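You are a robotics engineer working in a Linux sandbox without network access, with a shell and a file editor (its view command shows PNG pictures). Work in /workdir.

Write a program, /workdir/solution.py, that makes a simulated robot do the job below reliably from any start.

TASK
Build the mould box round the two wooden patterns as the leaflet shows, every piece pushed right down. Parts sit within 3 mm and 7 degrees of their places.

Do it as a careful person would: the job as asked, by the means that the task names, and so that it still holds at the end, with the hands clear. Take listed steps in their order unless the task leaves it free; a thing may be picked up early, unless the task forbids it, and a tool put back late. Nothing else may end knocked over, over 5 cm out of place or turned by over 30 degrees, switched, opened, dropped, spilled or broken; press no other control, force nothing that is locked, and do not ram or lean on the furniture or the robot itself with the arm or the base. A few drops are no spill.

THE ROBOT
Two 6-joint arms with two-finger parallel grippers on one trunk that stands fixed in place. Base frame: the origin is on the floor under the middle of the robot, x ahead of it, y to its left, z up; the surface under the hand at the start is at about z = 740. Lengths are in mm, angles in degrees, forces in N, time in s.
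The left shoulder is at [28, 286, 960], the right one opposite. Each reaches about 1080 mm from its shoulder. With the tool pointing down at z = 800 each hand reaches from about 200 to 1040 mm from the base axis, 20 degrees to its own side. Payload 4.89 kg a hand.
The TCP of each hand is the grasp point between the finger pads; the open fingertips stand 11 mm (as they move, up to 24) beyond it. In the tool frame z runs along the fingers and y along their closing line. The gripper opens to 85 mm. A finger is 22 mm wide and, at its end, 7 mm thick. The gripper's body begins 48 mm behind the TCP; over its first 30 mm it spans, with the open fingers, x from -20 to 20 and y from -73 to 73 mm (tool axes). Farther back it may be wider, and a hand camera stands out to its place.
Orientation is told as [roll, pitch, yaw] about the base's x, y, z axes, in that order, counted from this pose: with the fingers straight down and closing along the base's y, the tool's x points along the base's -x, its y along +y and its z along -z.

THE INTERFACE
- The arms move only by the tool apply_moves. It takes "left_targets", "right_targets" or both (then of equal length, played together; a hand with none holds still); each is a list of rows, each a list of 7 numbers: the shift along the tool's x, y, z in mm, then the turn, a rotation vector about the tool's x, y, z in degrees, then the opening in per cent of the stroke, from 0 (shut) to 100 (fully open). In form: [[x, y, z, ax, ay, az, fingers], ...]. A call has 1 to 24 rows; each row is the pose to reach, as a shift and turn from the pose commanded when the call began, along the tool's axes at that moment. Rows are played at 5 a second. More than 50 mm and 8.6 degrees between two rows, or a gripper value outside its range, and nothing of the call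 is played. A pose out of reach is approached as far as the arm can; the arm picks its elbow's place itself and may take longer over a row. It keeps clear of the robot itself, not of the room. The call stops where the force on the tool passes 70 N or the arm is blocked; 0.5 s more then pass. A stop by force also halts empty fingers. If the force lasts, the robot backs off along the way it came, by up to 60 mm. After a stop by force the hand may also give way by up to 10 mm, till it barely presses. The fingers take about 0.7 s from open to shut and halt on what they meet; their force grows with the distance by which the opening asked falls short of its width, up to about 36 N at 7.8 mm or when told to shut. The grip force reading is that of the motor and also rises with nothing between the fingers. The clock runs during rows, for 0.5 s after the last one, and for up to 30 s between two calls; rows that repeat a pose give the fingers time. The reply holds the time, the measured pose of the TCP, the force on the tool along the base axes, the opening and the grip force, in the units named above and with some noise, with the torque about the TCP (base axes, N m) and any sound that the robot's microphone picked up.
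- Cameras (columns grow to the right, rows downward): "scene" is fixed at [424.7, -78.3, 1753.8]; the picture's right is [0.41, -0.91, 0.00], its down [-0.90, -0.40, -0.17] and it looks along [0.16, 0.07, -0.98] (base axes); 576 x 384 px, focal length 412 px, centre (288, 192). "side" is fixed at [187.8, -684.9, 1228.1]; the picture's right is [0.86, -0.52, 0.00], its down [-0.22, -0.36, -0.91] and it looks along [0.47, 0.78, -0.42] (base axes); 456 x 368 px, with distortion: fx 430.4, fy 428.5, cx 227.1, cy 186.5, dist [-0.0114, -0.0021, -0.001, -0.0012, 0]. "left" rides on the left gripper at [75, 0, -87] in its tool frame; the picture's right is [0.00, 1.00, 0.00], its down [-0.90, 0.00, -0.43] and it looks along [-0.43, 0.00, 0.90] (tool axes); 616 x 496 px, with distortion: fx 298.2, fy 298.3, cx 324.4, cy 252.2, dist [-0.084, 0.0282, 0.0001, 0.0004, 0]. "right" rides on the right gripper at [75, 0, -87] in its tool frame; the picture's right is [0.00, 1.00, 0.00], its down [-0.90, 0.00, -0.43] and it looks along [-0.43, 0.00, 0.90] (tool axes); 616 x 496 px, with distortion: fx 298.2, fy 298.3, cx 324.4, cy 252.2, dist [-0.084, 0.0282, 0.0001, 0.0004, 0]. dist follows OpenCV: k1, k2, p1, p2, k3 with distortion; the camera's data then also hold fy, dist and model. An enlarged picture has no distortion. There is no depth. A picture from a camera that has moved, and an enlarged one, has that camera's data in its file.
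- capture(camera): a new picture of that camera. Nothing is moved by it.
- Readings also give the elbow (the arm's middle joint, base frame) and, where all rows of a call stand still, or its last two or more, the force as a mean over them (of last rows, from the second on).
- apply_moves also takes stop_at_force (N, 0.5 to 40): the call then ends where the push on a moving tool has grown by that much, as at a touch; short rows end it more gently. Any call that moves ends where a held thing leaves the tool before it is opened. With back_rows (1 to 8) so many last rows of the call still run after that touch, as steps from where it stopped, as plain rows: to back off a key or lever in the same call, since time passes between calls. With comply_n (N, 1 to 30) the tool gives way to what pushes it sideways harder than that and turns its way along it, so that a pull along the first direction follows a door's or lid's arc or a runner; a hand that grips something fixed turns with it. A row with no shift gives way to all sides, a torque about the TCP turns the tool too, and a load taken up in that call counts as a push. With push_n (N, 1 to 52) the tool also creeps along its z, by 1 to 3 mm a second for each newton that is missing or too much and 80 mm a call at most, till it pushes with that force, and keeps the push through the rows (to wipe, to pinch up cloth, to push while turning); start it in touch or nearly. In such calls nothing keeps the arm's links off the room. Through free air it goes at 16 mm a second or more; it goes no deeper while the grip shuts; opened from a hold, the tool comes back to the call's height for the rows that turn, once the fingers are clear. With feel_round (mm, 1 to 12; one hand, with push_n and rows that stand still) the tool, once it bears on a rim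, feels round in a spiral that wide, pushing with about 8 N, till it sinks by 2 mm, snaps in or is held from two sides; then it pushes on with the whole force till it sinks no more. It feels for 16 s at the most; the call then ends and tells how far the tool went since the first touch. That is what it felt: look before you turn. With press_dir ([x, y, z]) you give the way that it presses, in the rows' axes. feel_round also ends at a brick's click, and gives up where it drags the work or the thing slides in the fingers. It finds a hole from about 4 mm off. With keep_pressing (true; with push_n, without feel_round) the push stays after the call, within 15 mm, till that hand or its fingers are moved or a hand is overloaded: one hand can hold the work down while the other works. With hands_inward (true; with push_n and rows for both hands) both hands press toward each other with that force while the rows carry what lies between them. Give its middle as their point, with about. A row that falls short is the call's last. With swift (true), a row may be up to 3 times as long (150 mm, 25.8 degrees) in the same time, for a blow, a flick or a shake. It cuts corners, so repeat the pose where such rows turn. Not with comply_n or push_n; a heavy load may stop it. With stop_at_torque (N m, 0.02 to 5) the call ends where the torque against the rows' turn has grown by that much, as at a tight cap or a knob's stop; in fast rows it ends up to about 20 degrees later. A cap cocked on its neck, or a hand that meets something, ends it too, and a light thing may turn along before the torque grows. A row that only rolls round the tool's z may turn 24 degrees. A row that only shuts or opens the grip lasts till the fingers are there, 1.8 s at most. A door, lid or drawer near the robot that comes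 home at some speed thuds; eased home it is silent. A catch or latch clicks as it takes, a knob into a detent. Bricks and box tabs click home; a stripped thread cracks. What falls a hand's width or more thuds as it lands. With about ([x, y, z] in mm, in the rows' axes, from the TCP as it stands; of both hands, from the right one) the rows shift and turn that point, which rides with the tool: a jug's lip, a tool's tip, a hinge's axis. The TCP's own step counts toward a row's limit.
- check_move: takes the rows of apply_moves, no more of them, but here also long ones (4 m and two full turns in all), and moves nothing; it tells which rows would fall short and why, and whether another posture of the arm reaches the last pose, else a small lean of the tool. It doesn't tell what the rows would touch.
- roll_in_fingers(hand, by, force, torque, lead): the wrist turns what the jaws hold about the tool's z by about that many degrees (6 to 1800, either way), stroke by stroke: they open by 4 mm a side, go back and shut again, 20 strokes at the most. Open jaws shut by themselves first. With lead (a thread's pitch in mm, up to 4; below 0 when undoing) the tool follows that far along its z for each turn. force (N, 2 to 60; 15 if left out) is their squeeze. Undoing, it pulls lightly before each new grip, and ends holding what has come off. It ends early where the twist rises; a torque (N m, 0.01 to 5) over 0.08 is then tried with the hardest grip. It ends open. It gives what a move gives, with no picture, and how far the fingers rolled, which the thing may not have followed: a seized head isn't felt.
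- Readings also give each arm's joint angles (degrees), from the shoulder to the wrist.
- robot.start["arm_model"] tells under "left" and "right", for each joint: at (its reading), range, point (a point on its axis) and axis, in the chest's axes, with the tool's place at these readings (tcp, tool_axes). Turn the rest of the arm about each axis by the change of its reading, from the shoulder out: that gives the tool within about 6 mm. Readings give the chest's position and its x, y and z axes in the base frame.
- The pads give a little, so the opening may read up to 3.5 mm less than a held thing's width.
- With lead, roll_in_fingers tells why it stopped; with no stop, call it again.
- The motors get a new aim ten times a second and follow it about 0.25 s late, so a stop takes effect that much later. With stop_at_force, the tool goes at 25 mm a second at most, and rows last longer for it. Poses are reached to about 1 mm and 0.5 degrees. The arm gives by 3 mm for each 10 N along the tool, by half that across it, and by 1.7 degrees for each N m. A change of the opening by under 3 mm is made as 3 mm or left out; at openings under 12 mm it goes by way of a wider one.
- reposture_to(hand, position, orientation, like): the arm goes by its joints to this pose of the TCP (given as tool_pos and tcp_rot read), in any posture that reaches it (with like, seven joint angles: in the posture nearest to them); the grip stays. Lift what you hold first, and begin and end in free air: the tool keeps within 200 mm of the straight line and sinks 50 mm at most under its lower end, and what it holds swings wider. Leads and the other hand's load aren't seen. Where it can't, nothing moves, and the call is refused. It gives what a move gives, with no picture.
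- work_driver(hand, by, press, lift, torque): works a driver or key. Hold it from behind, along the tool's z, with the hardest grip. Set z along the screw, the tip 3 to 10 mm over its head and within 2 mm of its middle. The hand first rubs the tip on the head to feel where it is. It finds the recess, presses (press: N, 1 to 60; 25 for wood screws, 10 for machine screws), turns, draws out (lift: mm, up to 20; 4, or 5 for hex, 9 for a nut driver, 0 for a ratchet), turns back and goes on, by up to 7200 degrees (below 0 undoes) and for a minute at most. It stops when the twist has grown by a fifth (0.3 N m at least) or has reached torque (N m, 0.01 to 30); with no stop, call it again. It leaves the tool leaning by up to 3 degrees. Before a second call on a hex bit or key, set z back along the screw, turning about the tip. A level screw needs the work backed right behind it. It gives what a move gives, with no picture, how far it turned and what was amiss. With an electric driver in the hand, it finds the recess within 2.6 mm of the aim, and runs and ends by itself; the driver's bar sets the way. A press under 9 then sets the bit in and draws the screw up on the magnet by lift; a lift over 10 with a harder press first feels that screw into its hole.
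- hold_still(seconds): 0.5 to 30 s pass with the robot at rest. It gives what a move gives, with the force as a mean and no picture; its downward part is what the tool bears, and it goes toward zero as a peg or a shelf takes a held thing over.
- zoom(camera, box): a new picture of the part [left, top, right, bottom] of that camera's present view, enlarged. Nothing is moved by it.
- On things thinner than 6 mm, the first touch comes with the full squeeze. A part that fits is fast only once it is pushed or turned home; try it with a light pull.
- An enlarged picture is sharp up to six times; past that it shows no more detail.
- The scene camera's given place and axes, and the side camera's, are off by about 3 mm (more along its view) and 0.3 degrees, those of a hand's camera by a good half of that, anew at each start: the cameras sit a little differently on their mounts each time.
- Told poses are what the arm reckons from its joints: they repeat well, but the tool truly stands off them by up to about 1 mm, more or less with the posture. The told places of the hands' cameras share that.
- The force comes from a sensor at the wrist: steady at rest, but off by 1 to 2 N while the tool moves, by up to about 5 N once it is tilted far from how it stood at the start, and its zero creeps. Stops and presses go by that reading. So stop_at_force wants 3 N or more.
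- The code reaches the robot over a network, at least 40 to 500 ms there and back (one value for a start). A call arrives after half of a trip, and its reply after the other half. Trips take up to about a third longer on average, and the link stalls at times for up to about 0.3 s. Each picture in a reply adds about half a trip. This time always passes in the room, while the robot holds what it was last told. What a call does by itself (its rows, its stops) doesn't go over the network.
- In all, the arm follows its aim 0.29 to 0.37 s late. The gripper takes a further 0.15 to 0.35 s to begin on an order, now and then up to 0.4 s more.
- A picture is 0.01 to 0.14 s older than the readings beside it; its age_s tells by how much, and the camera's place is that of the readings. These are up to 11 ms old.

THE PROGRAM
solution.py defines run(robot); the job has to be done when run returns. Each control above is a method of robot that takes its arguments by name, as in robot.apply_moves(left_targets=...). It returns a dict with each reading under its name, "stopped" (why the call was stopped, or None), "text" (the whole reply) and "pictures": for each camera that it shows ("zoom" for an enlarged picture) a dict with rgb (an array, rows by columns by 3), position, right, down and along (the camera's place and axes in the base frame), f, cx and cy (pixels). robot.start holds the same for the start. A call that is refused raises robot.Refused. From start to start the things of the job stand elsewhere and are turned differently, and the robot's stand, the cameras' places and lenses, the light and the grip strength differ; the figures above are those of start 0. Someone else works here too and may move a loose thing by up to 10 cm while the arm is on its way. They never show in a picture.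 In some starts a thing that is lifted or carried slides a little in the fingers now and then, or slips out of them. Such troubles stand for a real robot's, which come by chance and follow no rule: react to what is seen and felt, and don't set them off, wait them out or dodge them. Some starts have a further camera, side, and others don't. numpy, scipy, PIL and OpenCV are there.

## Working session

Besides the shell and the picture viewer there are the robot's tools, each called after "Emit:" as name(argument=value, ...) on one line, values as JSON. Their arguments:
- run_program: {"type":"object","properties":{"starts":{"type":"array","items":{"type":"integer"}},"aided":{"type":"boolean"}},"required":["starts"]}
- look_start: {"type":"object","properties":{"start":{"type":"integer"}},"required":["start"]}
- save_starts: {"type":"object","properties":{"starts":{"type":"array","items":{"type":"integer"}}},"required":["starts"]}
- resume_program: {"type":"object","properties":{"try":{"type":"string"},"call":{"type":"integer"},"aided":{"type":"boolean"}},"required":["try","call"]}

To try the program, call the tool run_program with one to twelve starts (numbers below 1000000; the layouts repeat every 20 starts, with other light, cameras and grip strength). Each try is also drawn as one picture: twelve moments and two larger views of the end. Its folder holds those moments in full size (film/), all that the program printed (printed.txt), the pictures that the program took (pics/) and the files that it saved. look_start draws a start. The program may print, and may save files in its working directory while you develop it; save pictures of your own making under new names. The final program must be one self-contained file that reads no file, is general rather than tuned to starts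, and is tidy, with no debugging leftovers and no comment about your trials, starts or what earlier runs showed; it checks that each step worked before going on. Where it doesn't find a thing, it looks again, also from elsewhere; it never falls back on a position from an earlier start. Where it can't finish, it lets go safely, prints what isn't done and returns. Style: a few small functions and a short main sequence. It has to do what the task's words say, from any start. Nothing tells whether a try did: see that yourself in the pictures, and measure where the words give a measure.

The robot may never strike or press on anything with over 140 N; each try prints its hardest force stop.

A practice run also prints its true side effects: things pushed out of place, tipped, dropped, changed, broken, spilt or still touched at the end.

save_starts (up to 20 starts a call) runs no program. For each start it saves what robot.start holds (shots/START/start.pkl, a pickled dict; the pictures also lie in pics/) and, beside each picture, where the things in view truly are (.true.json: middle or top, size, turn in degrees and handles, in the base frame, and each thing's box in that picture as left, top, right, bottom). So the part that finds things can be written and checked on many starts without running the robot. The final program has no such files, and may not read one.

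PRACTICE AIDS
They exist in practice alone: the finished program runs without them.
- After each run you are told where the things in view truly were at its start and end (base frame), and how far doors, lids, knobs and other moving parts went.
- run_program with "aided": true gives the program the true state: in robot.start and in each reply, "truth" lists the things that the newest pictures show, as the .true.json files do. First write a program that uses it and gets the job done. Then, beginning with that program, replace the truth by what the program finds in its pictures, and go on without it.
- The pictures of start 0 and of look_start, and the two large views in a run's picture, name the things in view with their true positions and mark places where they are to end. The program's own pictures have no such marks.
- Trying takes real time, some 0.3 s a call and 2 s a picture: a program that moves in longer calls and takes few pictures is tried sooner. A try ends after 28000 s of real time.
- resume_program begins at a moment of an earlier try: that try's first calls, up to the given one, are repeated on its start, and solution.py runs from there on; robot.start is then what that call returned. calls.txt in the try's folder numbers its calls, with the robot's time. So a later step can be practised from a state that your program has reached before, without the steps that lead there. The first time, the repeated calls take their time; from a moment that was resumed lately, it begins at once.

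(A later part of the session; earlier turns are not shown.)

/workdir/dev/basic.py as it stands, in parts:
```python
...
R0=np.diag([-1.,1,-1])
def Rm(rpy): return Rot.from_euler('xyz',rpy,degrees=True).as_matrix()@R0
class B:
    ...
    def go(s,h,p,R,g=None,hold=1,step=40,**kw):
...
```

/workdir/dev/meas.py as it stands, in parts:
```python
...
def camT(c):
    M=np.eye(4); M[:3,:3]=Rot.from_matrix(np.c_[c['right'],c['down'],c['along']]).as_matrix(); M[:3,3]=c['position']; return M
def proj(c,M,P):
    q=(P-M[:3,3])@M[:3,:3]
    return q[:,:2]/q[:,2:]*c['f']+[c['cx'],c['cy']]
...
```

```bash
cd /workdir; cat runs/007_start0/printed.txt
```

```text
left [640.  27. 850.] None [639.9, 26.4, 849.9] [0.1, 0.2, 0.0] [-0.4, 0.3, 0.1] [-0.08, -0.05, 0.0] 0.0 28.5
1 [0, 0, 0, 0, 0, 0] {} | 3.7 None [639.9, 26.4, 849.9] [0.1, 0.2, 0.0] [-0.8, 0.6, 0.0] [-0.12, -0.11, -0.01]
1 [0, 0, 0, 0, 0, 0] {} | 4.6 None [639.9, 26.5, 849.9] [0.1, 0.2, 0.0] [-0.4, 0.1, 0.0] [-0.04, -0.06, 0.0]
1 [0.3, 0, 0, 0, 0, 0] {} | 5.6 None [639.9, 26.4, 849.9] [0.1, 0.2, 0.0] [-0.5, 0.3, -0.1] [-0.09, -0.07, 0.0]
1 [0.3, 0, 0, 0, 0, 0] {} | 6.5 None [639.9, 26.4, 849.9] [0.1, 0.2, 0.0] [-0.6, 0.4, 0.4] [-0.08, -0.1, 0.0]
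1 [0.3, 0, 0, 0, 0, 0] {} | 7.5 None [639.9, 26.5, 849.9] [0.1, 0.2, 0.0] [-0.9, 0.2, -0.4] [-0.06, -0.13, 0.0]
1 [0.3, 0, 0, 0, 0, 0] {} | 8.4 None [638.5, 27.2, 849.9] [0.1, 0.2, 0.1] [-0.4, 0.2, 0.2] [-0.05, -0.05, 0.0]
1 [-0.3, 0, 0, 0, 0, 0] {} | 9.4 None [638.6, 27.1, 849.9] [0.1, 0.2, 0.1] [-0.5, -0.1, 0.1] [0.0, -0.08, 0.0]
1 [-0.3, 0, 0, 0, 0, 0] {} | 10.3 None [639.9, 26.6, 850.0] [0.1, 0.2, 0.1] [-0.3, -0.4, 0.2] [0.02, -0.06, 0.01]
1 [-0.3, 0, 0, 0, 0, 0] {} | 11.3 None [639.9, 26.6, 850.0] [0.1, 0.2, 0.1] [-0.3, -0.6, 0.4] [0.05, -0.04, 0.0]
1 [-0.3, 0, 0, 0, 0, 0] {} | 12.2 None [639.9, 26.6, 850.0] [0.1, 0.2, 0.1] [0.0, -0.2, 0.3] [0.0, -0.02, 0.0]
1 [0, 0.3, 0, 0, 0, 0] {} | 13.2 None [639.9, 26.6, 850.0] [0.1, 0.2, 0.1] [-0.2, -0.4, 0.3] [0.02, -0.03, -0.01]
1 [0, 0.3, 0, 0, 0, 0] {} | 14.1 None [640.5, 27.9, 849.9] [0.1, 0.2, 0.1] [-0.2, -0.1, 0.1] [-0.03, -0.03, -0.03]
1 [0, 0.3, 0, 0, 0, 0] {} | 15.1 None [640.4, 27.7, 849.8] [0.1, 0.2, 0.1] [-0.1, -0.2, 0.0] [-0.01, -0.03, -0.01]
1 [0, 0.3, 0, 0, 0, 0] {} | 16.0 None [640.4, 27.7, 849.8] [0.1, 0.2, 0.1] [0.0, 0.0, 0.6] [-0.04, -0.01, -0.02]
1 [0, -0.3, 0, 0, 0, 0] {} | 17.0 None [640.4, 27.7, 849.8] [0.1, 0.2, 0.1] [-0.1, -0.3, 0.1] [-0.01, -0.03, -0.01]
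1 [0, -0.3, 0, 0, 0, 0] {} | 17.9 None [640.4, 27.7, 849.8] [0.1, 0.2, 0.1] [-0.3, 0.1, 0.3] [-0.07, -0.04, -0.01]
1 [0, -0.3, 0, 0, 0, 0] {} | 18.9 None [640.4, 27.7, 849.8] [0.1, 0.2, 0.1] [-0.2, -0.2, 0.2] [-0.02, -0.03, -0.02]
1 [0, -0.3, 0, 0, 0, 0] {} | 19.8 None [640.1, 26.5, 849.9] [0.1, 0.2, 0.0] [-0.4, 0.3, 0.1] [-0.08, -0.08, -0.03]
1 [0, 0, 0, 0, 0, 0.15] {} | 20.8 None [640.2, 26.7, 850.0] [0.1, 0.2, 0.1] [-0.3, -0.3, 0.4] [0.0, -0.06, -0.03]
1 [0, 0, 0, 0, 0, 0.15] {} | 21.8 None [640.1, 26.7, 850.0] [0.1, 0.2, 0.1] [-0.2, 0.0, 0.0] [-0.04, -0.05, -0.02]
1 [0, 0, 0, 0, 0, 0.15] {} | 22.7 None [640.2, 26.7, 850.0] [0.1, 0.2, -0.4] [-0.4, 0.1, 0.4] [-0.06, -0.07, -0.01]
1 [0, 0, 0, 0, 0, -0.15] {} | 23.6 None [640.2, 26.7, 850.0] [0.1, 0.2, -0.4] [-0.2, -0.5, 0.2] [0.03, -0.06, -0.01]
1 [0, 0, 0, 0, 0, -0.15] {} | 24.6 None [640.2, 26.7, 850.0] [0.1, 0.2, -0.4] [0.5, -0.2, 0.3] [0.0, 0.05, -0.02]
1 [0, 0, 0, 0, 0, -0.15] {} | 25.6 None [640.2, 26.7, 850.0] [0.1, 0.2, 0.1] [-0.2, -0.6, -0.1] [0.06, -0.03, -0.02]
1 [0, 0, 0, 0, 0.15, 0] {} | 26.5 None [640.2, 26.7, 850.1] [0.1, 0.2, 0.1] [-0.3, -0.5, 0.2] [0.04, -0.04, -0.01]
1 [0, 0, 0, 0, 0.15, 0] {} | 27.4 None [640.2, 26.7, 850.1] [0.1, 0.2, 0.1] [0.0, -0.3, -0.2] [0.02, 0.0, -0.02]
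1 [0, 0, 0, 0, 0.15, 0] {} | 28.4 None [640.2, 26.7, 850.1] [0.1, 0.2, 0.1] [-0.2, -0.1, 0.0] [-0.01, -0.03, -0.01]
1 [0, 0, 0, 0, -0.15, 0] {} | 29.4 None [640.2, 26.7, 850.1] [0.1, 0.2, 0.1] [-0.2, 0.0, -0.1] [-0.03, -0.04, -0.01]
1 [0, 0, 0, 0, -0.15, 0] {} | 30.3 None [640.2, 26.7, 850.1] [0.1, 0.2, 0.1] [-0.1, -0.2, 0.3] [0.0, -0.02, 0.0]
1 [0, 0, 0, 0, -0.15, 0] {} | 31.2 None [640.2, 26.6, 850.1] [0.1, 0.2, 0.1] [-0.2, -0.3, 0.3] [0.01, -0.04, -0.02]
1 [0, 0, 2, 0, 0, 0] {} | 32.2 None [640.0, 26.4, 848.1] [0.1, 0.2, 0.1] [-0.3, -0.5, 0.1] [0.03, -0.04, -0.02]
1 [0, 0, 2, 0, 0, 0] {} | 33.1 None [640.0, 26.6, 846.0] [0.1, 0.2, 0.1] [0.3, -0.6, 0.1] [0.06, 0.04, -0.02]
1 [0, 0, 2, 0, 0, 0] {} | 34.1 None [639.9, 26.5, 844.1] [0.1, 0.2, 0.1] [0.1, -0.2, 0.3] [0.02, 0.0, -0.01]
1 [0, 0, -2, 0, 0, 0] {} | 35.0 None [640.1, 26.5, 846.1] [0.1, 0.2, 0.1] [-0.5, -0.4, -0.4] [0.04, -0.07, -0.03]
1 [0, 0, -2, 0, 0, 0] {} | 36.0 None [640.0, 26.5, 848.1] [0.1, 0.2, 0.1] [-0.5, -0.2, -0.2] [0.02, -0.08, -0.04]
1 [0, 0, -2, 0, 0, 0] {} | 37.0 None [640.1, 26.8, 850.0] [0.1, 0.2, 0.1] [-0.8, -0.1, -0.3] [0.0, -0.12, -0.02]
2 [0, 0, 50, 0, 0, 0] {} | 38.1 None [640.1, 26.3, 800.5] [0.1, 0.2, 0.1] [-0.1, -0.3, 0.2] [0.02, -0.01, -0.02]
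11 [0, 0, 22, 0, 0, 0] {'stop_at_force': 5} | 40.3 stopped in row 8 (left hand): the force on the tool changed by as much as was asked; the commanded pose now lies on the row's line, as far along as the tool got [640.5, 26.5, 790.0] [0.1, 0.2, 0.1] [-0.1, -0.3, 0.8] [-0.01, -0.02, 0.0]
time_s: 40.3
left_tool_pos: [640.5, 26.5, 790.0]
left_tcp_rot: [0.1, 0.2, 0.1]
left_wrist_force: [-0.1, -0.3, 0.8]
left_ft_torque: [-0.01, -0.02, 0.0]
left_finger_gap: 0.0
left_gripper_force: 28.7
left_joint angles: [23.1, 41.7, 0.0, 86.9, 128.4, 90.0, 23.2]
left_elbow: [317.1, 302.1, 1277.1]
right_
1 [0, 0, 0, 0, 0, 0] {} | 41.3 None [640.5, 26.5, 790.0] [0.1, 0.2, 0.1] [-0.4, -0.5, 0.3] [0.06, -0.04, 0.01]
1 [0, 0, -1, 0, 0, 0] {} | 42.2 None [640.2, 26.5, 790.9] [0.1, 0.2, 0.1] [-0.2, 0.0, 0.1] [-0.02, -0.03, 0.01]
1 [0, 0, -1, 0, 0, 0] {} | 43.2 None [640.2, 26.6, 792.0] [0.1, 0.2, 0.1] [0.0, -0.6, -0.1] [0.05, 0.01, 0.0]
1 [0, 0, -2, 0, 0, 0] {} | 44.1 None [640.4, 26.3, 794.1] [0.1, 0.2, 0.1] [0.0, -0.6, -0.2] [0.04, 0.01, -0.01]
21 [0, 0, 21, 0, 0, 0] {'stop_at_force': 20} | 47.6 stopped in row 14 (left hand): the force on the tool changed by as much as was asked; the commanded pose now lies on the row's line, as far along as the tool got [640.3, 26.4, 789.8] [0.1, 0.1, 0.1] [0.1, -0.5, 0.9] [0.06, 0.03, 0.01]
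time_s: 47.6
left_tool_pos: [640.3, 26.4, 789.8]
left_tcp_rot: [0.1, 0.1, 0.1]
left_wrist_force: [0.1, -0.5, 0.9]
left_ft_torque: [0.06, 0.03, 0.01]
left_finger_gap: 0.0
left_gripper_force: 28.8
left_joint angles: [23.1, 41.7, 0.0, 87.0, 128.6, 90.0, 23.2]
left_elbow: [316.8, 302.1, 1277.0]
right_to
1 [0, 0, 0, 0, 0, 0] {} | 48.5 None [640.2, 26.3, 789.8] [0.1, 0.1, 0.1] [-0.4, -0.8, 0.2] [0.1, -0.04, 0.02]
1 [0, 0, -1, 0, 0, 0] {} | 49.5 None [640.4, 26.6, 791.2] [0.1, 0.1, 0.1] [-0.6, -0.7, 0.3] [0.07, -0.06, 0.02]
1 [0, 0, -1, 0, 0, 0] {} | 50.4 None [640.4, 26.4, 791.9] [0.1, 0.1, 0.1] [-0.5, -0.8, 0.3] [0.08, -0.06, 0.01]
1 [0, 0, -2, 0, 0, 0] {} | 51.4 None [640.4, 26.3, 794.0] [0.1, 0.1, 0.1] [-0.4, -0.1, 0.3] [-0.04, -0.04, -0.01]
8 [0, 0, 0, 0, 0, 0] {'push_n': 15} | 53.7 None [640.9, 26.2, 789.8] [0.0, 0.0, 0.1] [-3.9, -0.5, 16.0] [0.07, 0.1, -0.02]
time_s: 53.7
left_tool_pos: [640.9, 26.2, 789.8]
left_tcp_rot: [0.0, 0.0, 0.1]
left_wrist_force: [-3.9, -0.5, 16.0]
left_mean force: [-3.11, 0.16, 13.83]
left_ft_torque: [0.07, 0.1, -0.02]
left_finger_gap: 0.0
left_gripper_force: 26.6
left_joint angles: [23.1, 41.8, 0.0, 87.0, 128.7, 90.0, 23.2]
lef
1 [0, 0, 0, 0, 0, 0] {} | 54.7 None [640.8, 26.2, 789.8] [0.0, 0.0, 0.1] [-2.7, -0.3, 14.7] [-0.02, 0.18, -0.01]
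1 [0, 0, -1, 0, 0, 0] {} | 55.6 None [640.9, 26.2, 789.8] [0.0, 0.0, 0.1] [-2.0, -0.4, 13.3] [-0.02, 0.22, 0.01]
1 [0, 0, -1, 0, 0, 0] {} | 56.6 None [640.9, 26.2, 789.8] [0.0, 0.0, 0.1] [-1.9, -1.1, 10.7] [0.02, 0.13, -0.01]
1 [0, 0, -2, 0, 0, 0] {} | 57.5 None [640.9, 26.2, 789.8] [0.0, 0.0, 0.1] [-1.1, -1.5, 6.4] [-0.04, -0.09, -0.01]
3 [0, 0, -120, 0, 0, 0] {} | 58.9 None [639.9, 27.0, 907.3] [0.1, 0.0, 0.1] [-0.4, -0.6, -0.6] [0.07, -0.06, 0.01]
{'stopped': None, 'text': "left hand would fall short: row 1, 2 (row 1: the arm would meet the robot's body; short by 58.0 mm and 0.0 degrees; no clear posture reaches the last pose from here)", 'left hand would fall short': "row 1, 2 (row 1: the arm would meet the robot's body; short by 58.0 mm and 0.0 degrees; no clear posture reaches the last pose from here)", 'pictures': {}}
{'stopped': None, 'text': 'every row is in reach', 'every row is in reach': '', 'pictures': {}}
24 [480, 408, 0, 0, 0, 0] {} | 63.9 None [260.6, 348.5, 906.9] [0.1, 0.0, 0.1] [-0.1, 0.1, -0.2] [-0.01, -0.03, -0.02]
time_s: 63.9
left_tool_pos: [260.6, 348.5, 906.9]
left_tcp_rot: [0.1, 0.0, 0.1]
left_wrist_force: [-0.1, 0.1, -0.2]
left_ft_torque: [-0.01, -0.03, -0.02]
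left_finger_gap: 0.0
left_gripper_force: 28.3
left_joint angles: [-19.3, -47.7, 0.0, 152.0, 104.4, 90.1, -19.2]
left_elbow: [-233.9, 310.2, 1246.2]
left hand out of reach, approached as far as the arm can: row 20 (row 20: the arm would meet the r dict_keys(['stopped', 'text', 'time_s', 'left_tool_pos', 'left_tcp_rot', 'left_wrist_force', 'left_ft_torque', 'left_finger_gap', 'left_gripper_force', 'left_joint angles', 'left_elbow', 'left hand out of reach, approached as far as the arm can', 'right_tool_pos', 'right_tcp_rot', 'right_wrist_force', 'right_ft_torque', 'right_finger_gap', 'right_gripper_force', 'right_joint angles', 'right_elbow', "left joints allow a turn about the tool's z of", 'chest position', 'chest axes', 'pictures'])
```

```bash
cd /workdir; cat dev/basic.py > solution.py; cat >> solution.py <<'E'
def run(robot):
    b=B(robot)
    b.go('left',[640,27,850],R0,0,hold=3)
    cur=np.eye(4); cur[:3,:3]=R0; cur[:3,3]=[640,27,850]
    def P(v):
        m=np.eye(4); m[:3,:3]=Rm(v[3:]); m[:3,3]=np.array([640,27,850])+v[:3]; return m
    def seq(vs,tag='',**kw):
        nonlocal cur
        rows=[]
        for v in vs:
            d=np.linalg.inv(cur)@P(np.array(v,float)); rows.append([float(x) for x in (*d[:3,3],*Rot.from_matrix(d[:3,:3]).as_rotvec(degrees=True),0)])
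        r=robot.apply_moves(left_targets=rows,**kw); cur=P(np.array(vs[-1],float))
        e=np.r_[np.array(r['left_tool_pos'])-cur[:3,3],np.array(r['left_tcp_rot'])-vs[-1][3:]]
        print(tag,np.round(vs[-1],2),'err',np.round(e,2)); return r
    rng=np.random.default_rng(0)
    for name,off,mid in (('A',[3,3,3,1.2,1.2,1.2],[1,1,0]),('B',[3,3,3,1.2,1.2,1.2],[1,1,.66,.33,.1,0,0]),('C',[8,8,8,3,3,3],[1,1,.5,0,0]),('D',[2,2,0,1,1,1],[1,-1,.6,-.6,.3,-.3,0,0])):
        for k in range(6):
            t=np.r_[rng.uniform(-.6,.6,3),rng.uniform(-.3,.3,3)]
            seq([t+np.array(off)*m for m in mid],name)
        seq([t],' hold'); seq([t]*15,' hold')
        for k in range(3):
            t=t+[0,0,-2,0,0,0]; seq([t+[0,0,1,0,0,0],t],' down')
        t=t+[0,0,-6,0,0,0]; seq([t+[0,0,k,0,0,0] for k in (5,4,3,2,1,0)],' down',stop_at_force=5)
E
```

```text
(no output)
```

Emit:
run_program(starts=[0,5])

```text
start 0: the program ran to its end; ended at 89 s after 49 calls; force stops 0; side effects: none; picture: runs/008_start0/film.png
truly, at the start (base frame, mm): mould box base middle [640.0, 27.0, 758.0], turned -84.0 degrees; bottle pattern middle [468.0, 259.0, 770.0], turned -3.0 degrees; skittle pattern middle [570.0, 216.0, 770.0], turned -24.0 degrees; long wall middle [661.0, 267.0, 785.0], turned -60.0 degrees; long wall middle [703.0, 290.0, 785.0], turned -60.0 degrees; cross wall middle [660.0, -202.0, 781.0], turned 35.0 degrees; cross wall middle [687.0, -240.0, 781.0], turned 35.0 degrees; cross wall middle [713.0, -278.0, 781.0], turned 35.0 degrees; hold-down bar middle [449.0, 121.0, 751.0], turned 25.0 degrees; corner lock middle [516.0, -76.0, 751.0], turned 41.0 degrees; corner lock middle [557.0, -171.0, 751.0], turned 24.0 degrees; corner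 lock middle [488.0, 3.0, 751.0], turned -56.0 degrees; corner lock middle [478.0, -223.0, 751.0], turned -82.0 degrees; cross wall rack middle [687.0, -240.0, 751.0], turned -55.0 degrees; long wall rack middle [682.0, 278.0, 751.0], turned -60.0 degrees; leaflet middle [929.0, -18.0, 873.0], turned -91.0 degrees
truly, at the end (base frame, mm): mould box base middle [640.0, 27.0, 758.0], turned -84.0 degrees; bottle pattern middle [468.0, 259.0, 770.0], turned -3.0 degrees; skittle pattern middle [570.0, 216.0, 770.0], turned -24.0 degrees; long wall middle [661.0, 267.0, 785.0], turned -60.0 degrees; long wall middle [703.0, 290.0, 785.0], turned -60.0 degrees; cross wall middle [660.0, -202.0, 781.0], turned 35.0 degrees; cross wall middle [687.0, -240.0, 781.0], turned 35.0 degrees; cross wall middle [713.0, -278.0, 781.0], turned 35.0 degrees; hold-down bar middle [449.0, 121.0, 751.0], turned 25.0 degrees; corner lock middle [516.0, -76.0, 751.0], turned 41.0 degrees; corner lock middle [557.0, -171.0, 751.0], turned 24.0 degrees; corner lock middle [488.0, 3.0, 751.0], turned -56.0 degrees; corner lock middle [478.0, -223.0, 751.0], turned -82.0 degrees; cross wall rack middle [687.0, -240.0, 751.0], turned -55.0 degrees; long wall rack middle [682.0, 278.0, 751.0], turned -60.0 degrees; leaflet middle [929.0, -18.0, 873.0], turned -91.0 degrees
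0.36  0.07  0.36  0.04  0.22 -0.06]
 hold [-0.36  0.53 -0.16 -0.24  0.08  0.26] err [ 0.36  0.07  0.36  0.04  0.22 -0.06]
 down [-0.36  0.53 -2.16 -0.24  0.08  0.26] err [ 0.36 -0.33  0.26  0.04  0.22 -0.06]
 down [-0.36  0.53 -4.16 -0.24  0.08  0.26] err [ 0.56 -0.03 -0.04  0.04  0.22 -0.06]
 down [-0.36  0.53 -6.16 -0.24  0.08  0.26] err [ 0.36  0.07 -0.04  0.04  0.22 -0.06]
 down [ -0.36   0.53 -12.16  -0.24   0.08   0.26] err [ 0.66 -0.03  0.06  0.04  0.22 -0.06]
C [-0.07  0.55 -0.   -0.04  0.07  0.3 ] err [ 0.07 -0.55  0.3   0.14  0.13 -0.1 ]
C [ 0.54 -0.05  0.31 -0.    0.02  0.17] err [ 0.06 -0.45  0.29  0.    0.18  0.23]
C [-0.1   0.28  0.25  0.26 -0.23  0.14] err [ 0.2   0.02  0.25  0.14 -0.07  0.16]
C [ 0.51  0.56 -0.58  0.22  0.29  0.27] err [-0.01 -0.56  0.48  0.08  0.01 -0.07]
C [-0.42  0.57  0.47  0.19 -0.01 -0.16] err [-0.18 -0.37  0.23  0.01 -0.09  0.06]
C [ 0.36  0.51 -0.28  0.02 -0.03  0.26] err [ 0.04 -0.91  0.38  0.08  0.03 -0.16]
 hold [ 0.36  0.51 -0.28  0.02 -0.03  0.26] err [ 0.04 -0.81  0.28  0.08  0.13 -0.16]
 hold [ 0.36  0.51 -0.28  0.02 -0.03  0.26] err [ 0.04 -0.81  0.28  0.08  0.13 -0.16]
 down [ 0.36  0.51 -2.28  0.02 -0.03  0.26] err [ 0.04 -0.61  0.38  0.08  0.13 -0.16]
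 down [ 0.36  0.51 -4.28  0.02 -0.03  0.26] err [ 0.04 -0.71  0.18  0.08  0.13 -0.16]
 down [ 0.36  0.51 -6.28  0.02 -0.03  0.26] err [ 0.14 -0.61  0.08  0.08  0.13 -0.16]
 down [  0.36   0.51 -12.28   0.02  -0.03   0.26] err [ 0.34 -0.71 -0.32  0.08  0.13 -0.16]
D [-0.55  0.28  0.14 -0.28  0.13 -0.29] err [ 0.05 -0.38  0.06 -0.12 -0.03  0.09]
D [ 0.31  0.02  0.51 -0.26  0.2  -0.26] err [ 0.59 -0.12 -0.11 -0.24 -0.3  -0.14]
D [-0.19 -0.08  0.56  0.04 -0.14 -0.15] err [ 0.39  0.08  0.34 -0.14  0.04 -0.05]
D [ 0.47 -0.33 -0.45 -0.13  0.05  0.03] err [ 0.63 -0.67  0.15 -0.27 -0.25 -0.13]
D [ 0.37  0.07 -0.25 -0.05  0.19  0.08] err [ 0.73 -0.27 -0.35 -0.15 -0.19 -0.18]
D [ 0.55 -0.16  0.06  0.06  0.21 -0.21] err [ 0.45 -0.44  0.44 -0.16 -0.21 -0.09]
 hold [ 0.55 -0.16  0.06  0.06  0.21 -0.21] err [ 0.45 -0.44  0.44 -0.16 -0.21 -0.09]
 hold [ 0.55 -0.16  0.06  0.06  0.21 -0.21] err [ 0.45 -0.44  0.44 -0.16 -0.21 -0.09]
 down [ 0.55 -0.16 -1.94  0.06  0.21 -0.21] err [ 0.45 -0.24  0.24 -0.16 -0.21 -0.09]
 down [ 0.55 -0.16 -3.94  0.06  0.21 -0.21] err [ 0.45 -0.44  0.44 -0.16 -0.21 -0.09]
 down [ 0.55 -0.16 -5.94  0.06  0.21 -0.21] err [ 0.65 -0.34  0.34 -0.16 -0.21 -0.09]
 down [  0.55  -0.16 -11.94   0.06   0.21  -0.21] err [ 0.35 -0.44  0.34 -0.16 -0.21 -0.09]

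start 5: the program ran to its end; ended at 86 s after 49 calls; force stops 0; side effects: none; picture: runs/008_start5/film.png
truly, at the start (base frame, mm): mould box base middle [605.0, -9.0, 758.0], turned -5.0 degrees; bottle pattern middle [415.0, 150.0, 770.0], turned 86.0 degrees; skittle pattern middle [454.0, 279.0, 770.0], turned -103.0 degrees; long wall middle [545.0, 229.0, 785.0], turned -102.0 degrees; long wall middle [592.0, 219.0, 785.0], turned -102.0 degrees; cross wall middle [492.0, -168.0, 781.0], turned 1.0 degrees; cross wall middle [493.0, -214.0, 781.0], turned 1.0 degrees; cross wall middle [494.0, -260.0, 781.0], turned 1.0 degrees; hold-down bar middle [390.0, 37.0, 751.0], turned 176.0 degrees; corner lock middle [477.0, 185.0, 751.0], turned -23.0 degrees; corner lock middle [489.0, -375.0, 751.0], turned 108.0 degrees; corner lock middle [445.0, -70.0, 751.0], turned 38.0 degrees; corner lock middle [629.0, -333.0, 751.0], turned 169.0 degrees; long wall rack middle [568.0, 224.0, 751.0], turned -102.0 degrees; cross wall rack middle [493.0, -214.0, 751.0], turned -89.0 degrees; leaflet middle [891.0, 88.0, 873.0], turned -83.0 degrees
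truly, at the end (base frame, mm): mould box base middle [605.0, -9.0, 758.0], turned -5.0 degrees; bottle pattern middle [415.0, 150.0, 770.0], turned 86.0 degrees; skittle pattern middle [454.0, 279.0, 770.0], turned -103.0 degrees; long wall middle [545.0, 229.0, 785.0], turned -102.0 degrees; long wall middle [592.0, 219.0, 785.0], turned -102.0 degrees; cross wall middle [492.0, -168.0, 781.0], turned 1.0 degrees; cross wall middle [493.0, -214.0, 781.0], turned 1.0 degrees; cross wall middle [494.0, -260.0, 781.0], turned 1.0 degrees; hold-down bar middle [390.0, 37.0, 751.0], turned 176.0 degrees; corner lock middle [477.0, 185.0, 751.0], turned -23.0 degrees; corner lock middle [489.0, -375.0, 751.0], turned 108.0 degrees; corner lock middle [445.0, -70.0, 751.0], turned 38.0 degrees; corner lock middle [629.0, -333.0, 751.0], turned 169.0 degrees; long wall rack middle [568.0, 224.0, 751.0], turned -102.0 degrees; leaflet middle [891.0, 88.0, 873.0], turned -83.0 degrees; cross wall rack middle [493.0, -214.0, 751.0], turned -89.0 degrees
0.14 -0.23  0.26 -0.06  0.32  0.14]
 hold [-0.36  0.53 -0.16 -0.24  0.08  0.26] err [-0.14 -0.23  0.16 -0.06  0.32  0.14]
 down [-0.36  0.53 -2.16 -0.24  0.08  0.26] err [ 0.06 -0.13  0.36 -0.06  0.32  0.14]
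 down [-0.36  0.53 -4.16 -0.24  0.08  0.26] err [ 0.16 -0.03  0.16 -0.06  0.32  0.14]
 down [-0.36  0.53 -6.16 -0.24  0.08  0.26] err [ 0.16 -0.23 -0.14 -0.06  0.32  0.14]
 down [ -0.36   0.53 -12.16  -0.24   0.08   0.26] err [ 0.06 -0.23 -0.14 -0.06  0.32  0.14]
C [-0.07  0.55 -0.   -0.04  0.07  0.3 ] err [-0.43  0.35  0.    0.04 -0.07  0.2 ]
C [ 0.54 -0.05  0.31 -0.    0.02  0.17] err [-0.54 -0.15  0.19  0.1   0.18 -0.17]
C [-0.1   0.28  0.25  0.26 -0.23  0.14] err [-0.4   0.22 -0.15  0.04  0.23 -0.14]
C [ 0.51  0.56 -0.58  0.22  0.29  0.27] err [-0.81  0.24  0.38  0.18 -0.19 -0.17]
C [-0.42  0.57  0.47  0.19 -0.01 -0.16] err [-0.48  0.33 -0.37  0.01  0.01 -0.04]
C [ 0.36  0.51 -0.28  0.02 -0.03  0.26] err [-0.76  0.09 -0.02  0.08  0.03  0.14]
 hold [ 0.36  0.51 -0.28  0.02 -0.03  0.26] err [-0.76  0.19 -0.12  0.08  0.03  0.14]
 hold [ 0.36  0.51 -0.28  0.02 -0.03  0.26] err [-0.76  0.19 -0.12  0.08  0.03  0.14]
 down [ 0.36  0.51 -2.28  0.02 -0.03  0.26] err [-0.46  0.09  0.28  0.08  0.03  0.14]
 down [ 0.36  0.51 -4.28  0.02 -0.03  0.26] err [-0.66  0.19  0.08  0.08  0.03  0.14]
 down [ 0.36  0.51 -6.28  0.02 -0.03  0.26] err [-0.66  0.09 -0.02  0.08  0.03  0.14]
 down [  0.36   0.51 -12.28   0.02  -0.03   0.26] err [-0.46 -0.01 -0.12  0.08  0.03  0.14]
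D [-0.55  0.28  0.14 -0.28  0.13 -0.29] err [ 0.05  0.22  0.46 -0.02  0.07 -0.21]
D [ 0.31  0.02  0.51 -0.26  0.2  -0.26] err [-0.41  0.18  0.39 -0.04 -0.1  -0.04]
D [-0.19 -0.08  0.56  0.04 -0.14 -0.15] err [-0.61  0.28  0.34 -0.24 -0.06 -0.25]
D [ 0.47 -0.33 -0.45 -0.13  0.05  0.03] err [-0.67 -0.27  0.15 -0.27 -0.05 -0.23]
D [ 0.37  0.07 -0.25 -0.05  0.19  0.08] err [-0.17 -0.07  0.45 -0.15  0.01 -0.08]
D [ 0.55 -0.16  0.06  0.06  0.21 -0.21] err [ 0.35  0.36 -0.06 -0.16 -0.11 -0.29]
 hold [ 0.55 -0.16  0.06  0.06  0.21 -0.21] err [ 0.25  0.36 -0.16 -0.16 -0.11 -0.29]
 hold [ 0.55 -0.16  0.06  0.06  0.21 -0.21] err [ 0.25  0.36 -0.16 -0.16 -0.11 -0.29]
 down [ 0.55 -0.16 -1.94  0.06  0.21 -0.21] err [ 0.15  0.46 -0.46 -0.16 -0.11 -0.29]
 down [ 0.55 -0.16 -3.94  0.06  0.21 -0.21] err [ 0.35  0.36 -0.36 -0.16 -0.11 -0.29]
 down [ 0.55 -0.16 -5.94  0.06  0.21 -0.21] err [ 0.25  0.16 -0.26 -0.16 -0.11 -0.29]
 down [  0.55  -0.16 -11.94   0.06   0.21  -0.21] err [ 0.45  0.06 -0.16 -0.16 -0.11 -0.29]
```

```bash
cd /workdir; cat runs/008_start0/printed.txt;  cat runs/009_start5/printed.txt
```

```text
left [640.  27. 850.] None [640.1, 26.6, 849.9] [0.1, 0.2, 0.0] [-0.6, 0.3, -0.1] [-0.07, -0.08, 0.0] 0.0 28.5
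A [ 0.16 -0.28 -0.55 -0.29  0.19  0.25] err [ 0.04 -0.52  0.05 -0.01 -0.09  0.05]
A [ 0.13  0.28  0.05  0.26  0.19 -0.3 ] err [ 0.07 -0.38  0.25 -0.06  0.11 -0.  ]
A [ 0.43 -0.56  0.28 -0.19  0.22  0.02] err [ 0.27 -0.24  0.62 -0.11 -0.12  0.18]
A [-0.24 -0.09 -0.57 -0.23  0.1   0.09] err [-0.26 -0.61  0.27 -0.07 -0.    0.11]
A [ 0.14 -0.14  0.6   0.29  0.11  0.09] err [ 0.66 -0.16  0.2  -0.19  0.09  0.11]
A [ 0.23 -0.13 -0.44  0.13  0.02 -0.11] err [ 0.07 -0.57  0.44  0.07  0.08 -0.09]
 hold [ 0.23 -0.13 -0.44  0.13  0.02 -0.11] err [-0.03 -0.37  0.34  0.07  0.08 -0.09]
 hold [ 0.23 -0.13 -0.44  0.13  0.02 -0.11] err [-0.03 -0.37  0.34  0.07  0.08 -0.09]
 down [ 0.23 -0.13 -2.44  0.13  0.02 -0.11] err [-0.03 -0.27  0.14  0.07  0.08 -0.09]
 down [ 0.23 -0.13 -4.44  0.13  0.02 -0.11] err [-0.23 -0.47  0.34  0.07  0.08 -0.09]
 down [ 0.23 -0.13 -6.44  0.13  0.02 -0.11] err [ 0.07 -0.47  0.54  0.07  0.08 -0.09]
 down [  0.23  -0.13 -12.44   0.13   0.02  -0.11] err [-0.03 -0.37 -0.06  0.07  0.08 -0.09]
B [-0.02  0.47  0.52 -0.09  0.04 -0.11] err [ 0.42 -0.57 -0.22  0.29  0.06  0.11]
B [ 0.11 -0.19 -0.13  0.23 -0.16  0.07] err [ 0.19 -0.41  0.53 -0.03  0.26  0.13]
B [-0.5   0.4   0.34 -0.16  0.23 -0.26] err [ 0.6  -0.5   0.46  0.06 -0.13  0.26]
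B [-0.2  -0.42 -0.06  0.18 -0.16 -0.27] err [ 0.2   0.02  0.36 -0.18  0.16  0.27]
B [-0.11 -0.36 -0.49  0.05 -0.12  0.1 ] err [ 0.41 -0.24 -0.01  0.15  0.32 -0.  ]
B [-0.36  0.53 -0.16 -0.24  0.08  0.26] err [ 0.36  0.07  0.36  0.04  0.22 -0.06]
 hold [-0.36  0.53 -0.16 -0.24  0.08  0.26] err [ 0.36  0.07  0.36  0.04  0.22 -0.06]
 hold [-0.36  0.53 -0.16 -0.24  0.08  0.26] err [ 0.36  0.07  0.36  0.04  0.22 -0.06]
 down [-0.36  0.53 -2.16 -0.24  0.08  0.26] err [ 0.36 -0.33  0.26  0.04  0.22 -0.06]
 down [-0.36  0.53 -4.16 -0.24  0.08  0.26] err [ 0.56 -0.03 -0.04  0.04  0.22 -0.06]
 down [-0.36  0.53 -6.16 -0.24  0.08  0.26] err [ 0.36  0.07 -0.04  0.04  0.22 -0.06]
 down [ -0.36   0.53 -12.16  -0.24   0.08   0.26] err [ 0.66 -0.03  0.06  0.04  0.22 -0.06]
C [-0.07  0.55 -0.   -0.04  0.07  0.3 ] err [ 0.07 -0.55  0.3   0.14  0.13 -0.1 ]
C [ 0.54 -0.05  0.31 -0.    0.02  0.17] err [ 0.06 -0.45  0.29  0.    0.18  0.23]
C [-0.1   0.28  0.25  0.26 -0.23  0.14] err [ 0.2   0.02  0.25  0.14 -0.07  0.16]
C [ 0.51  0.56 -0.58  0.22  0.29  0.27] err [-0.01 -0.56  0.48  0.08  0.01 -0.07]
C [-0.42  0.57  0.47  0.19 -0.01 -0.16] err [-0.18 -0.37  0.23  0.01 -0.09  0.06]
C [ 0.36  0.51 -0.28  0.02 -0.03  0.26] err [ 0.04 -0.91  0.38  0.08  0.03 -0.16]
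 hold [ 0.36  0.51 -0.28  0.02 -0.03  0.26] err [ 0.04 -0.81  0.28  0.08  0.13 -0.16]
 hold [ 0.36  0.51 -0.28  0.02 -0.03  0.26] err [ 0.04 -0.81  0.28  0.08  0.13 -0.16]
 down [ 0.36  0.51 -2.28  0.02 -0.03  0.26] err [ 0.04 -0.61  0.38  0.08  0.13 -0.16]
 down [ 0.36  0.51 -4.28  0.02 -0.03  0.26] err [ 0.04 -0.71  0.18  0.08  0.13 -0.16]
 down [ 0.36  0.51 -6.28  0.02 -0.03  0.26] err [ 0.14 -0.61  0.08  0.08  0.13 -0.16]
 down [  0.36   0.51 -12.28   0.02  -0.03   0.26] err [ 0.34 -0.71 -0.32  0.08  0.13 -0.16]
D [-0.55  0.28  0.14 -0.28  0.13 -0.29] err [ 0.05 -0.38  0.06 -0.12 -0.03  0.09]
D [ 0.31  0.02  0.51 -0.26  0.2  -0.26] err [ 0.59 -0.12 -0.11 -0.24 -0.3  -0.14]
D [-0.19 -0.08  0.56  0.04 -0.14 -0.15] err [ 0.39  0.08  0.34 -0.14  0.04 -0.05]
D [ 0.47 -0.33 -0.45 -0.13  0.05  0.03] err [ 0.63 -0.67  0.15 -0.27 -0.25 -0.13]
D [ 0.37  0.07 -0.25 -0.05  0.19  0.08] err [ 0.73 -0.27 -0.35 -0.15 -0.19 -0.18]
D [ 0.55 -0.16  0.06  0.06  0.21 -0.21] err [ 0.45 -0.44  0.44 -0.16 -0.21 -0.09]
 hold [ 0.55 -0.16  0.06  0.06  0.21 -0.21] err [ 0.45 -0.44  0.44 -0.16 -0.21 -0.09]
 hold [ 0.55 -0.16  0.06  0.06  0.21 -0.21] err [ 0.45 -0.44  0.44 -0.16 -0.21 -0.09]
 down [ 0.55 -0.16 -1.94  0.06  0.21 -0.21] err [ 0.45 -0.24  0.24 -0.16 -0.21 -0.09]
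 down [ 0.55 -0.16 -3.94  0.06  0.21 -0.21] err [ 0.45 -0.44  0.44 -0.16 -0.21 -0.09]
 down [ 0.55 -0.16 -5.94  0.06  0.21 -0.21] err [ 0.65 -0.34  0.34 -0.16 -0.21 -0.09]
 down [  0.55  -0.16 -11.94   0.06   0.21  -0.21] err [ 0.35 -0.44  0.34 -0.16 -0.21 -0.09]cat: runs/009_start5/printed.txt: No such file or directory
```

```bash
cd /workdir; cat > /tmp/a.py <<'E'
import sys; sys.path[:0]=['.','dev']
from meas import *
import json
np.set_printoptions(precision=2,suppress=True,linewidth=200)
from collections import defaultdict
D=defaultdict(list)
for i in range(20):
    s=pickle.load(open(f'shots/{i}/start.pkl','rb'))
    for cam in ('scene','left','right'):
        c=s['pictures'][cam]; M=camT(c); im=cv2.GaussianBlur(c['rgb'].astype('f4'),(0,0),.6)+2
        def P(p):
            p=np.array(p,float).reshape(-1,3)
            if 'dist' not in c: return proj(c,M,p)
            q=(p-M[:3,3])@M[:3,:3]
            return cv2.projectPoints(q,np.zeros(3),np.zeros(3),np.array([[c['f'],0,c['cx']],[0,c['fy'],c['cy']],[0,0,1]]),c['dist'])[0][:,0]
        H,W=im.shape[:2]; Hm=H if cam=='scene' else 285
        def S(p):
            uv=np.round(P(p)).astype(int); ok=(uv[:,0]>=0)&(uv[:,0]<W)&(uv[:,1]>=0)&(uv[:,1]<Hm); uv=uv[ok]
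            return im[uv[:,1],uv[:,0]]
        g=np.mgrid[350:750:8,-400:400:8].reshape(2,-1).T
        t=np.median(S(np.c_[g,np.full(len(g),740)]),0)
        F=lambda x:np.c_[np.log(x[:,1]/t[1]),np.log(x[:,0]/x[:,1]*t[1]/t[0]),np.log(x[:,2]/x[:,1]*t[1]/t[2])]
        D['table '+cam].append(t)
        for th in json.load(open(f'shots/{i}/pics/000_{cam}.true.json'))['things']:
            n=th['name']; sz=np.array(th['size'])
            if 'pattern' in n: q=np.random.uniform(-1,1,(200,3))*[5,5,10]-[0,0,8]
            elif 'wall' in n and 'rack' not in n: q=np.random.uniform(-.3,.3,(200,3))*sz*[1,0,.3]+[0,0,sz[2]*.35]
            elif n=='leaflet': continue
            else: q=np.random.uniform(-.3,.3,(200,3))*sz*[1,.8,0]+[0,0,sz[2]/2-(10 if 'base' in n else 0)]
            q=Rot.from_euler('z',th['yaw'],degrees=True).apply(q)+th['centre']
            x=S(q)
            if len(x)>150: D[n+' '+('scene' if cam=='scene' else 'hand')].append(np.median(F(x),0))
for k in sorted(D):
    v=np.array(D[k]); print(f'{k:28s}',len(v),*np.percentile(v,[5,25,50,75,95],axis=0).T,sep='  ')
E
python3 /tmp/a.py
```

```text
bottle pattern hand           12  [0.28 0.39 0.54 0.68 0.83]  [-0.11 -0.08 -0.06 -0.05 -0.04]  [-0.05 -0.05 -0.03 -0.    0.01]
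bottle pattern scene          20  [0.44 0.56 0.64 0.76 0.82]  [-0.1  -0.08 -0.07 -0.06 -0.05]  [-0.04 -0.03 -0.01 -0.    0.01]
corner lock hand              70  [0.15 0.25 0.32 0.36 0.43]  [0.43 0.45 0.48 0.5  0.53]  [-0.87 -0.81 -0.75 -0.71 -0.56]
corner lock scene             80  [0.11 0.2  0.28 0.36 0.42]  [0.39 0.45 0.48 0.5  0.53]  [-0.8  -0.75 -0.69 -0.63 -0.53]
cross wall hand               61  [-0.66 -0.47 -0.06  0.09  0.16]  [-0.82 -0.72 -0.68 -0.65 -0.4 ]  [0.63 0.76 0.79 0.81 0.85]
cross wall rack hand          22  [-0.52 -0.39 -0.23 -0.14 -0.02]  [-0.78 -0.44 -0.1  -0.05 -0.04]  [-0.1  -0.06  0.16  0.67  0.82]
cross wall rack scene         20  [-0.45 -0.31 -0.24 -0.08 -0.01]  [-0.17 -0.06 -0.06 -0.05 -0.02]  [-0.1  -0.08 -0.06 -0.05  0.29]
cross wall scene              60  [-0.44 -0.24 -0.12  0.02  0.12]  [-0.58 -0.52 -0.44 -0.26 -0.09]  [0.12 0.48 0.67 0.72 0.76]
folding rule scene            3  [-0.74 -0.22  0.44  0.49  0.53]  [-0.18 -0.15 -0.12 -0.08 -0.06]  [-0.55 -0.43 -0.28 -0.02  0.19]
hold-down bar hand            12  [0.57 0.68 0.75 0.8  0.99]  [-0.21 -0.21 -0.21 -0.2  -0.18]  [0.21 0.22 0.24 0.25 0.26]
hold-down bar scene           20  [0.63 0.68 0.77 0.84 0.86]  [-0.22 -0.21 -0.21 -0.19 -0.17]  [0.21 0.24 0.25 0.26 0.27]
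long wall hand                33  [0.82 0.91 0.97 1.01 1.08]  [-0.21 -0.2  -0.19 -0.18 -0.17]  [0.17 0.2  0.21 0.21 0.22]
long wall rack hand           20  [-0.69 -0.44 -0.38 -0.12  0.87]  [-0.19 -0.08 -0.04 -0.03 -0.01]  [-0.2  -0.17 -0.14 -0.04  0.2 ]
long wall rack scene          20  [-0.38 -0.29  0.26  0.76  0.91]  [-0.18 -0.17 -0.16 -0.11 -0.04]  [-0.12  0.09  0.17  0.19  0.19]
long wall scene               40  [0.08 0.62 0.78 0.97 1.04]  [-0.2  -0.19 -0.18 -0.17 -0.15]  [0.17 0.18 0.2  0.21 0.23]
mould box base hand           24  [-0.49 -0.43 -0.38 -0.34 -0.28]  [-0.13 -0.12 -0.12 -0.12 -0.1 ]  [0.13 0.15 0.17 0.18 0.18]
mould box base scene          20  [-0.42 -0.4  -0.36 -0.34 -0.3 ]  [-0.14 -0.13 -0.13 -0.12 -0.09]  [0.15 0.17 0.18 0.19 0.19]
skittle pattern hand          11  [-0.64 -0.49 -0.41 -0.38 -0.16]  [0.23 0.23 0.24 0.25 0.26]  [-0.27 -0.24 -0.2  -0.19 -0.17]
skittle pattern scene         20  [-0.66 -0.54 -0.39 -0.23 -0.04]  [0.19 0.23 0.25 0.26 0.29]  [-0.28 -0.24 -0.22 -0.19 -0.15]
table left                    20  [70.19 76.32 82.17 86.77 91.87]  [58.26 64.3  66.49 69.57 73.27]  [45.8  49.4  53.02 54.87 57.93]
table right                   20  [65.31 69.39 73.12 81.4  86.21]  [54.96 57.75 60.48 65.59 71.78]  [41.81 44.06 47.68 51.31 61.61]
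table scene                   20  [67.14 70.17 76.51 85.09 97.62]  [56.85 58.89 62.56 69.02 80.56]  [43.23 46.37 49.19 54.36 62.62]
```

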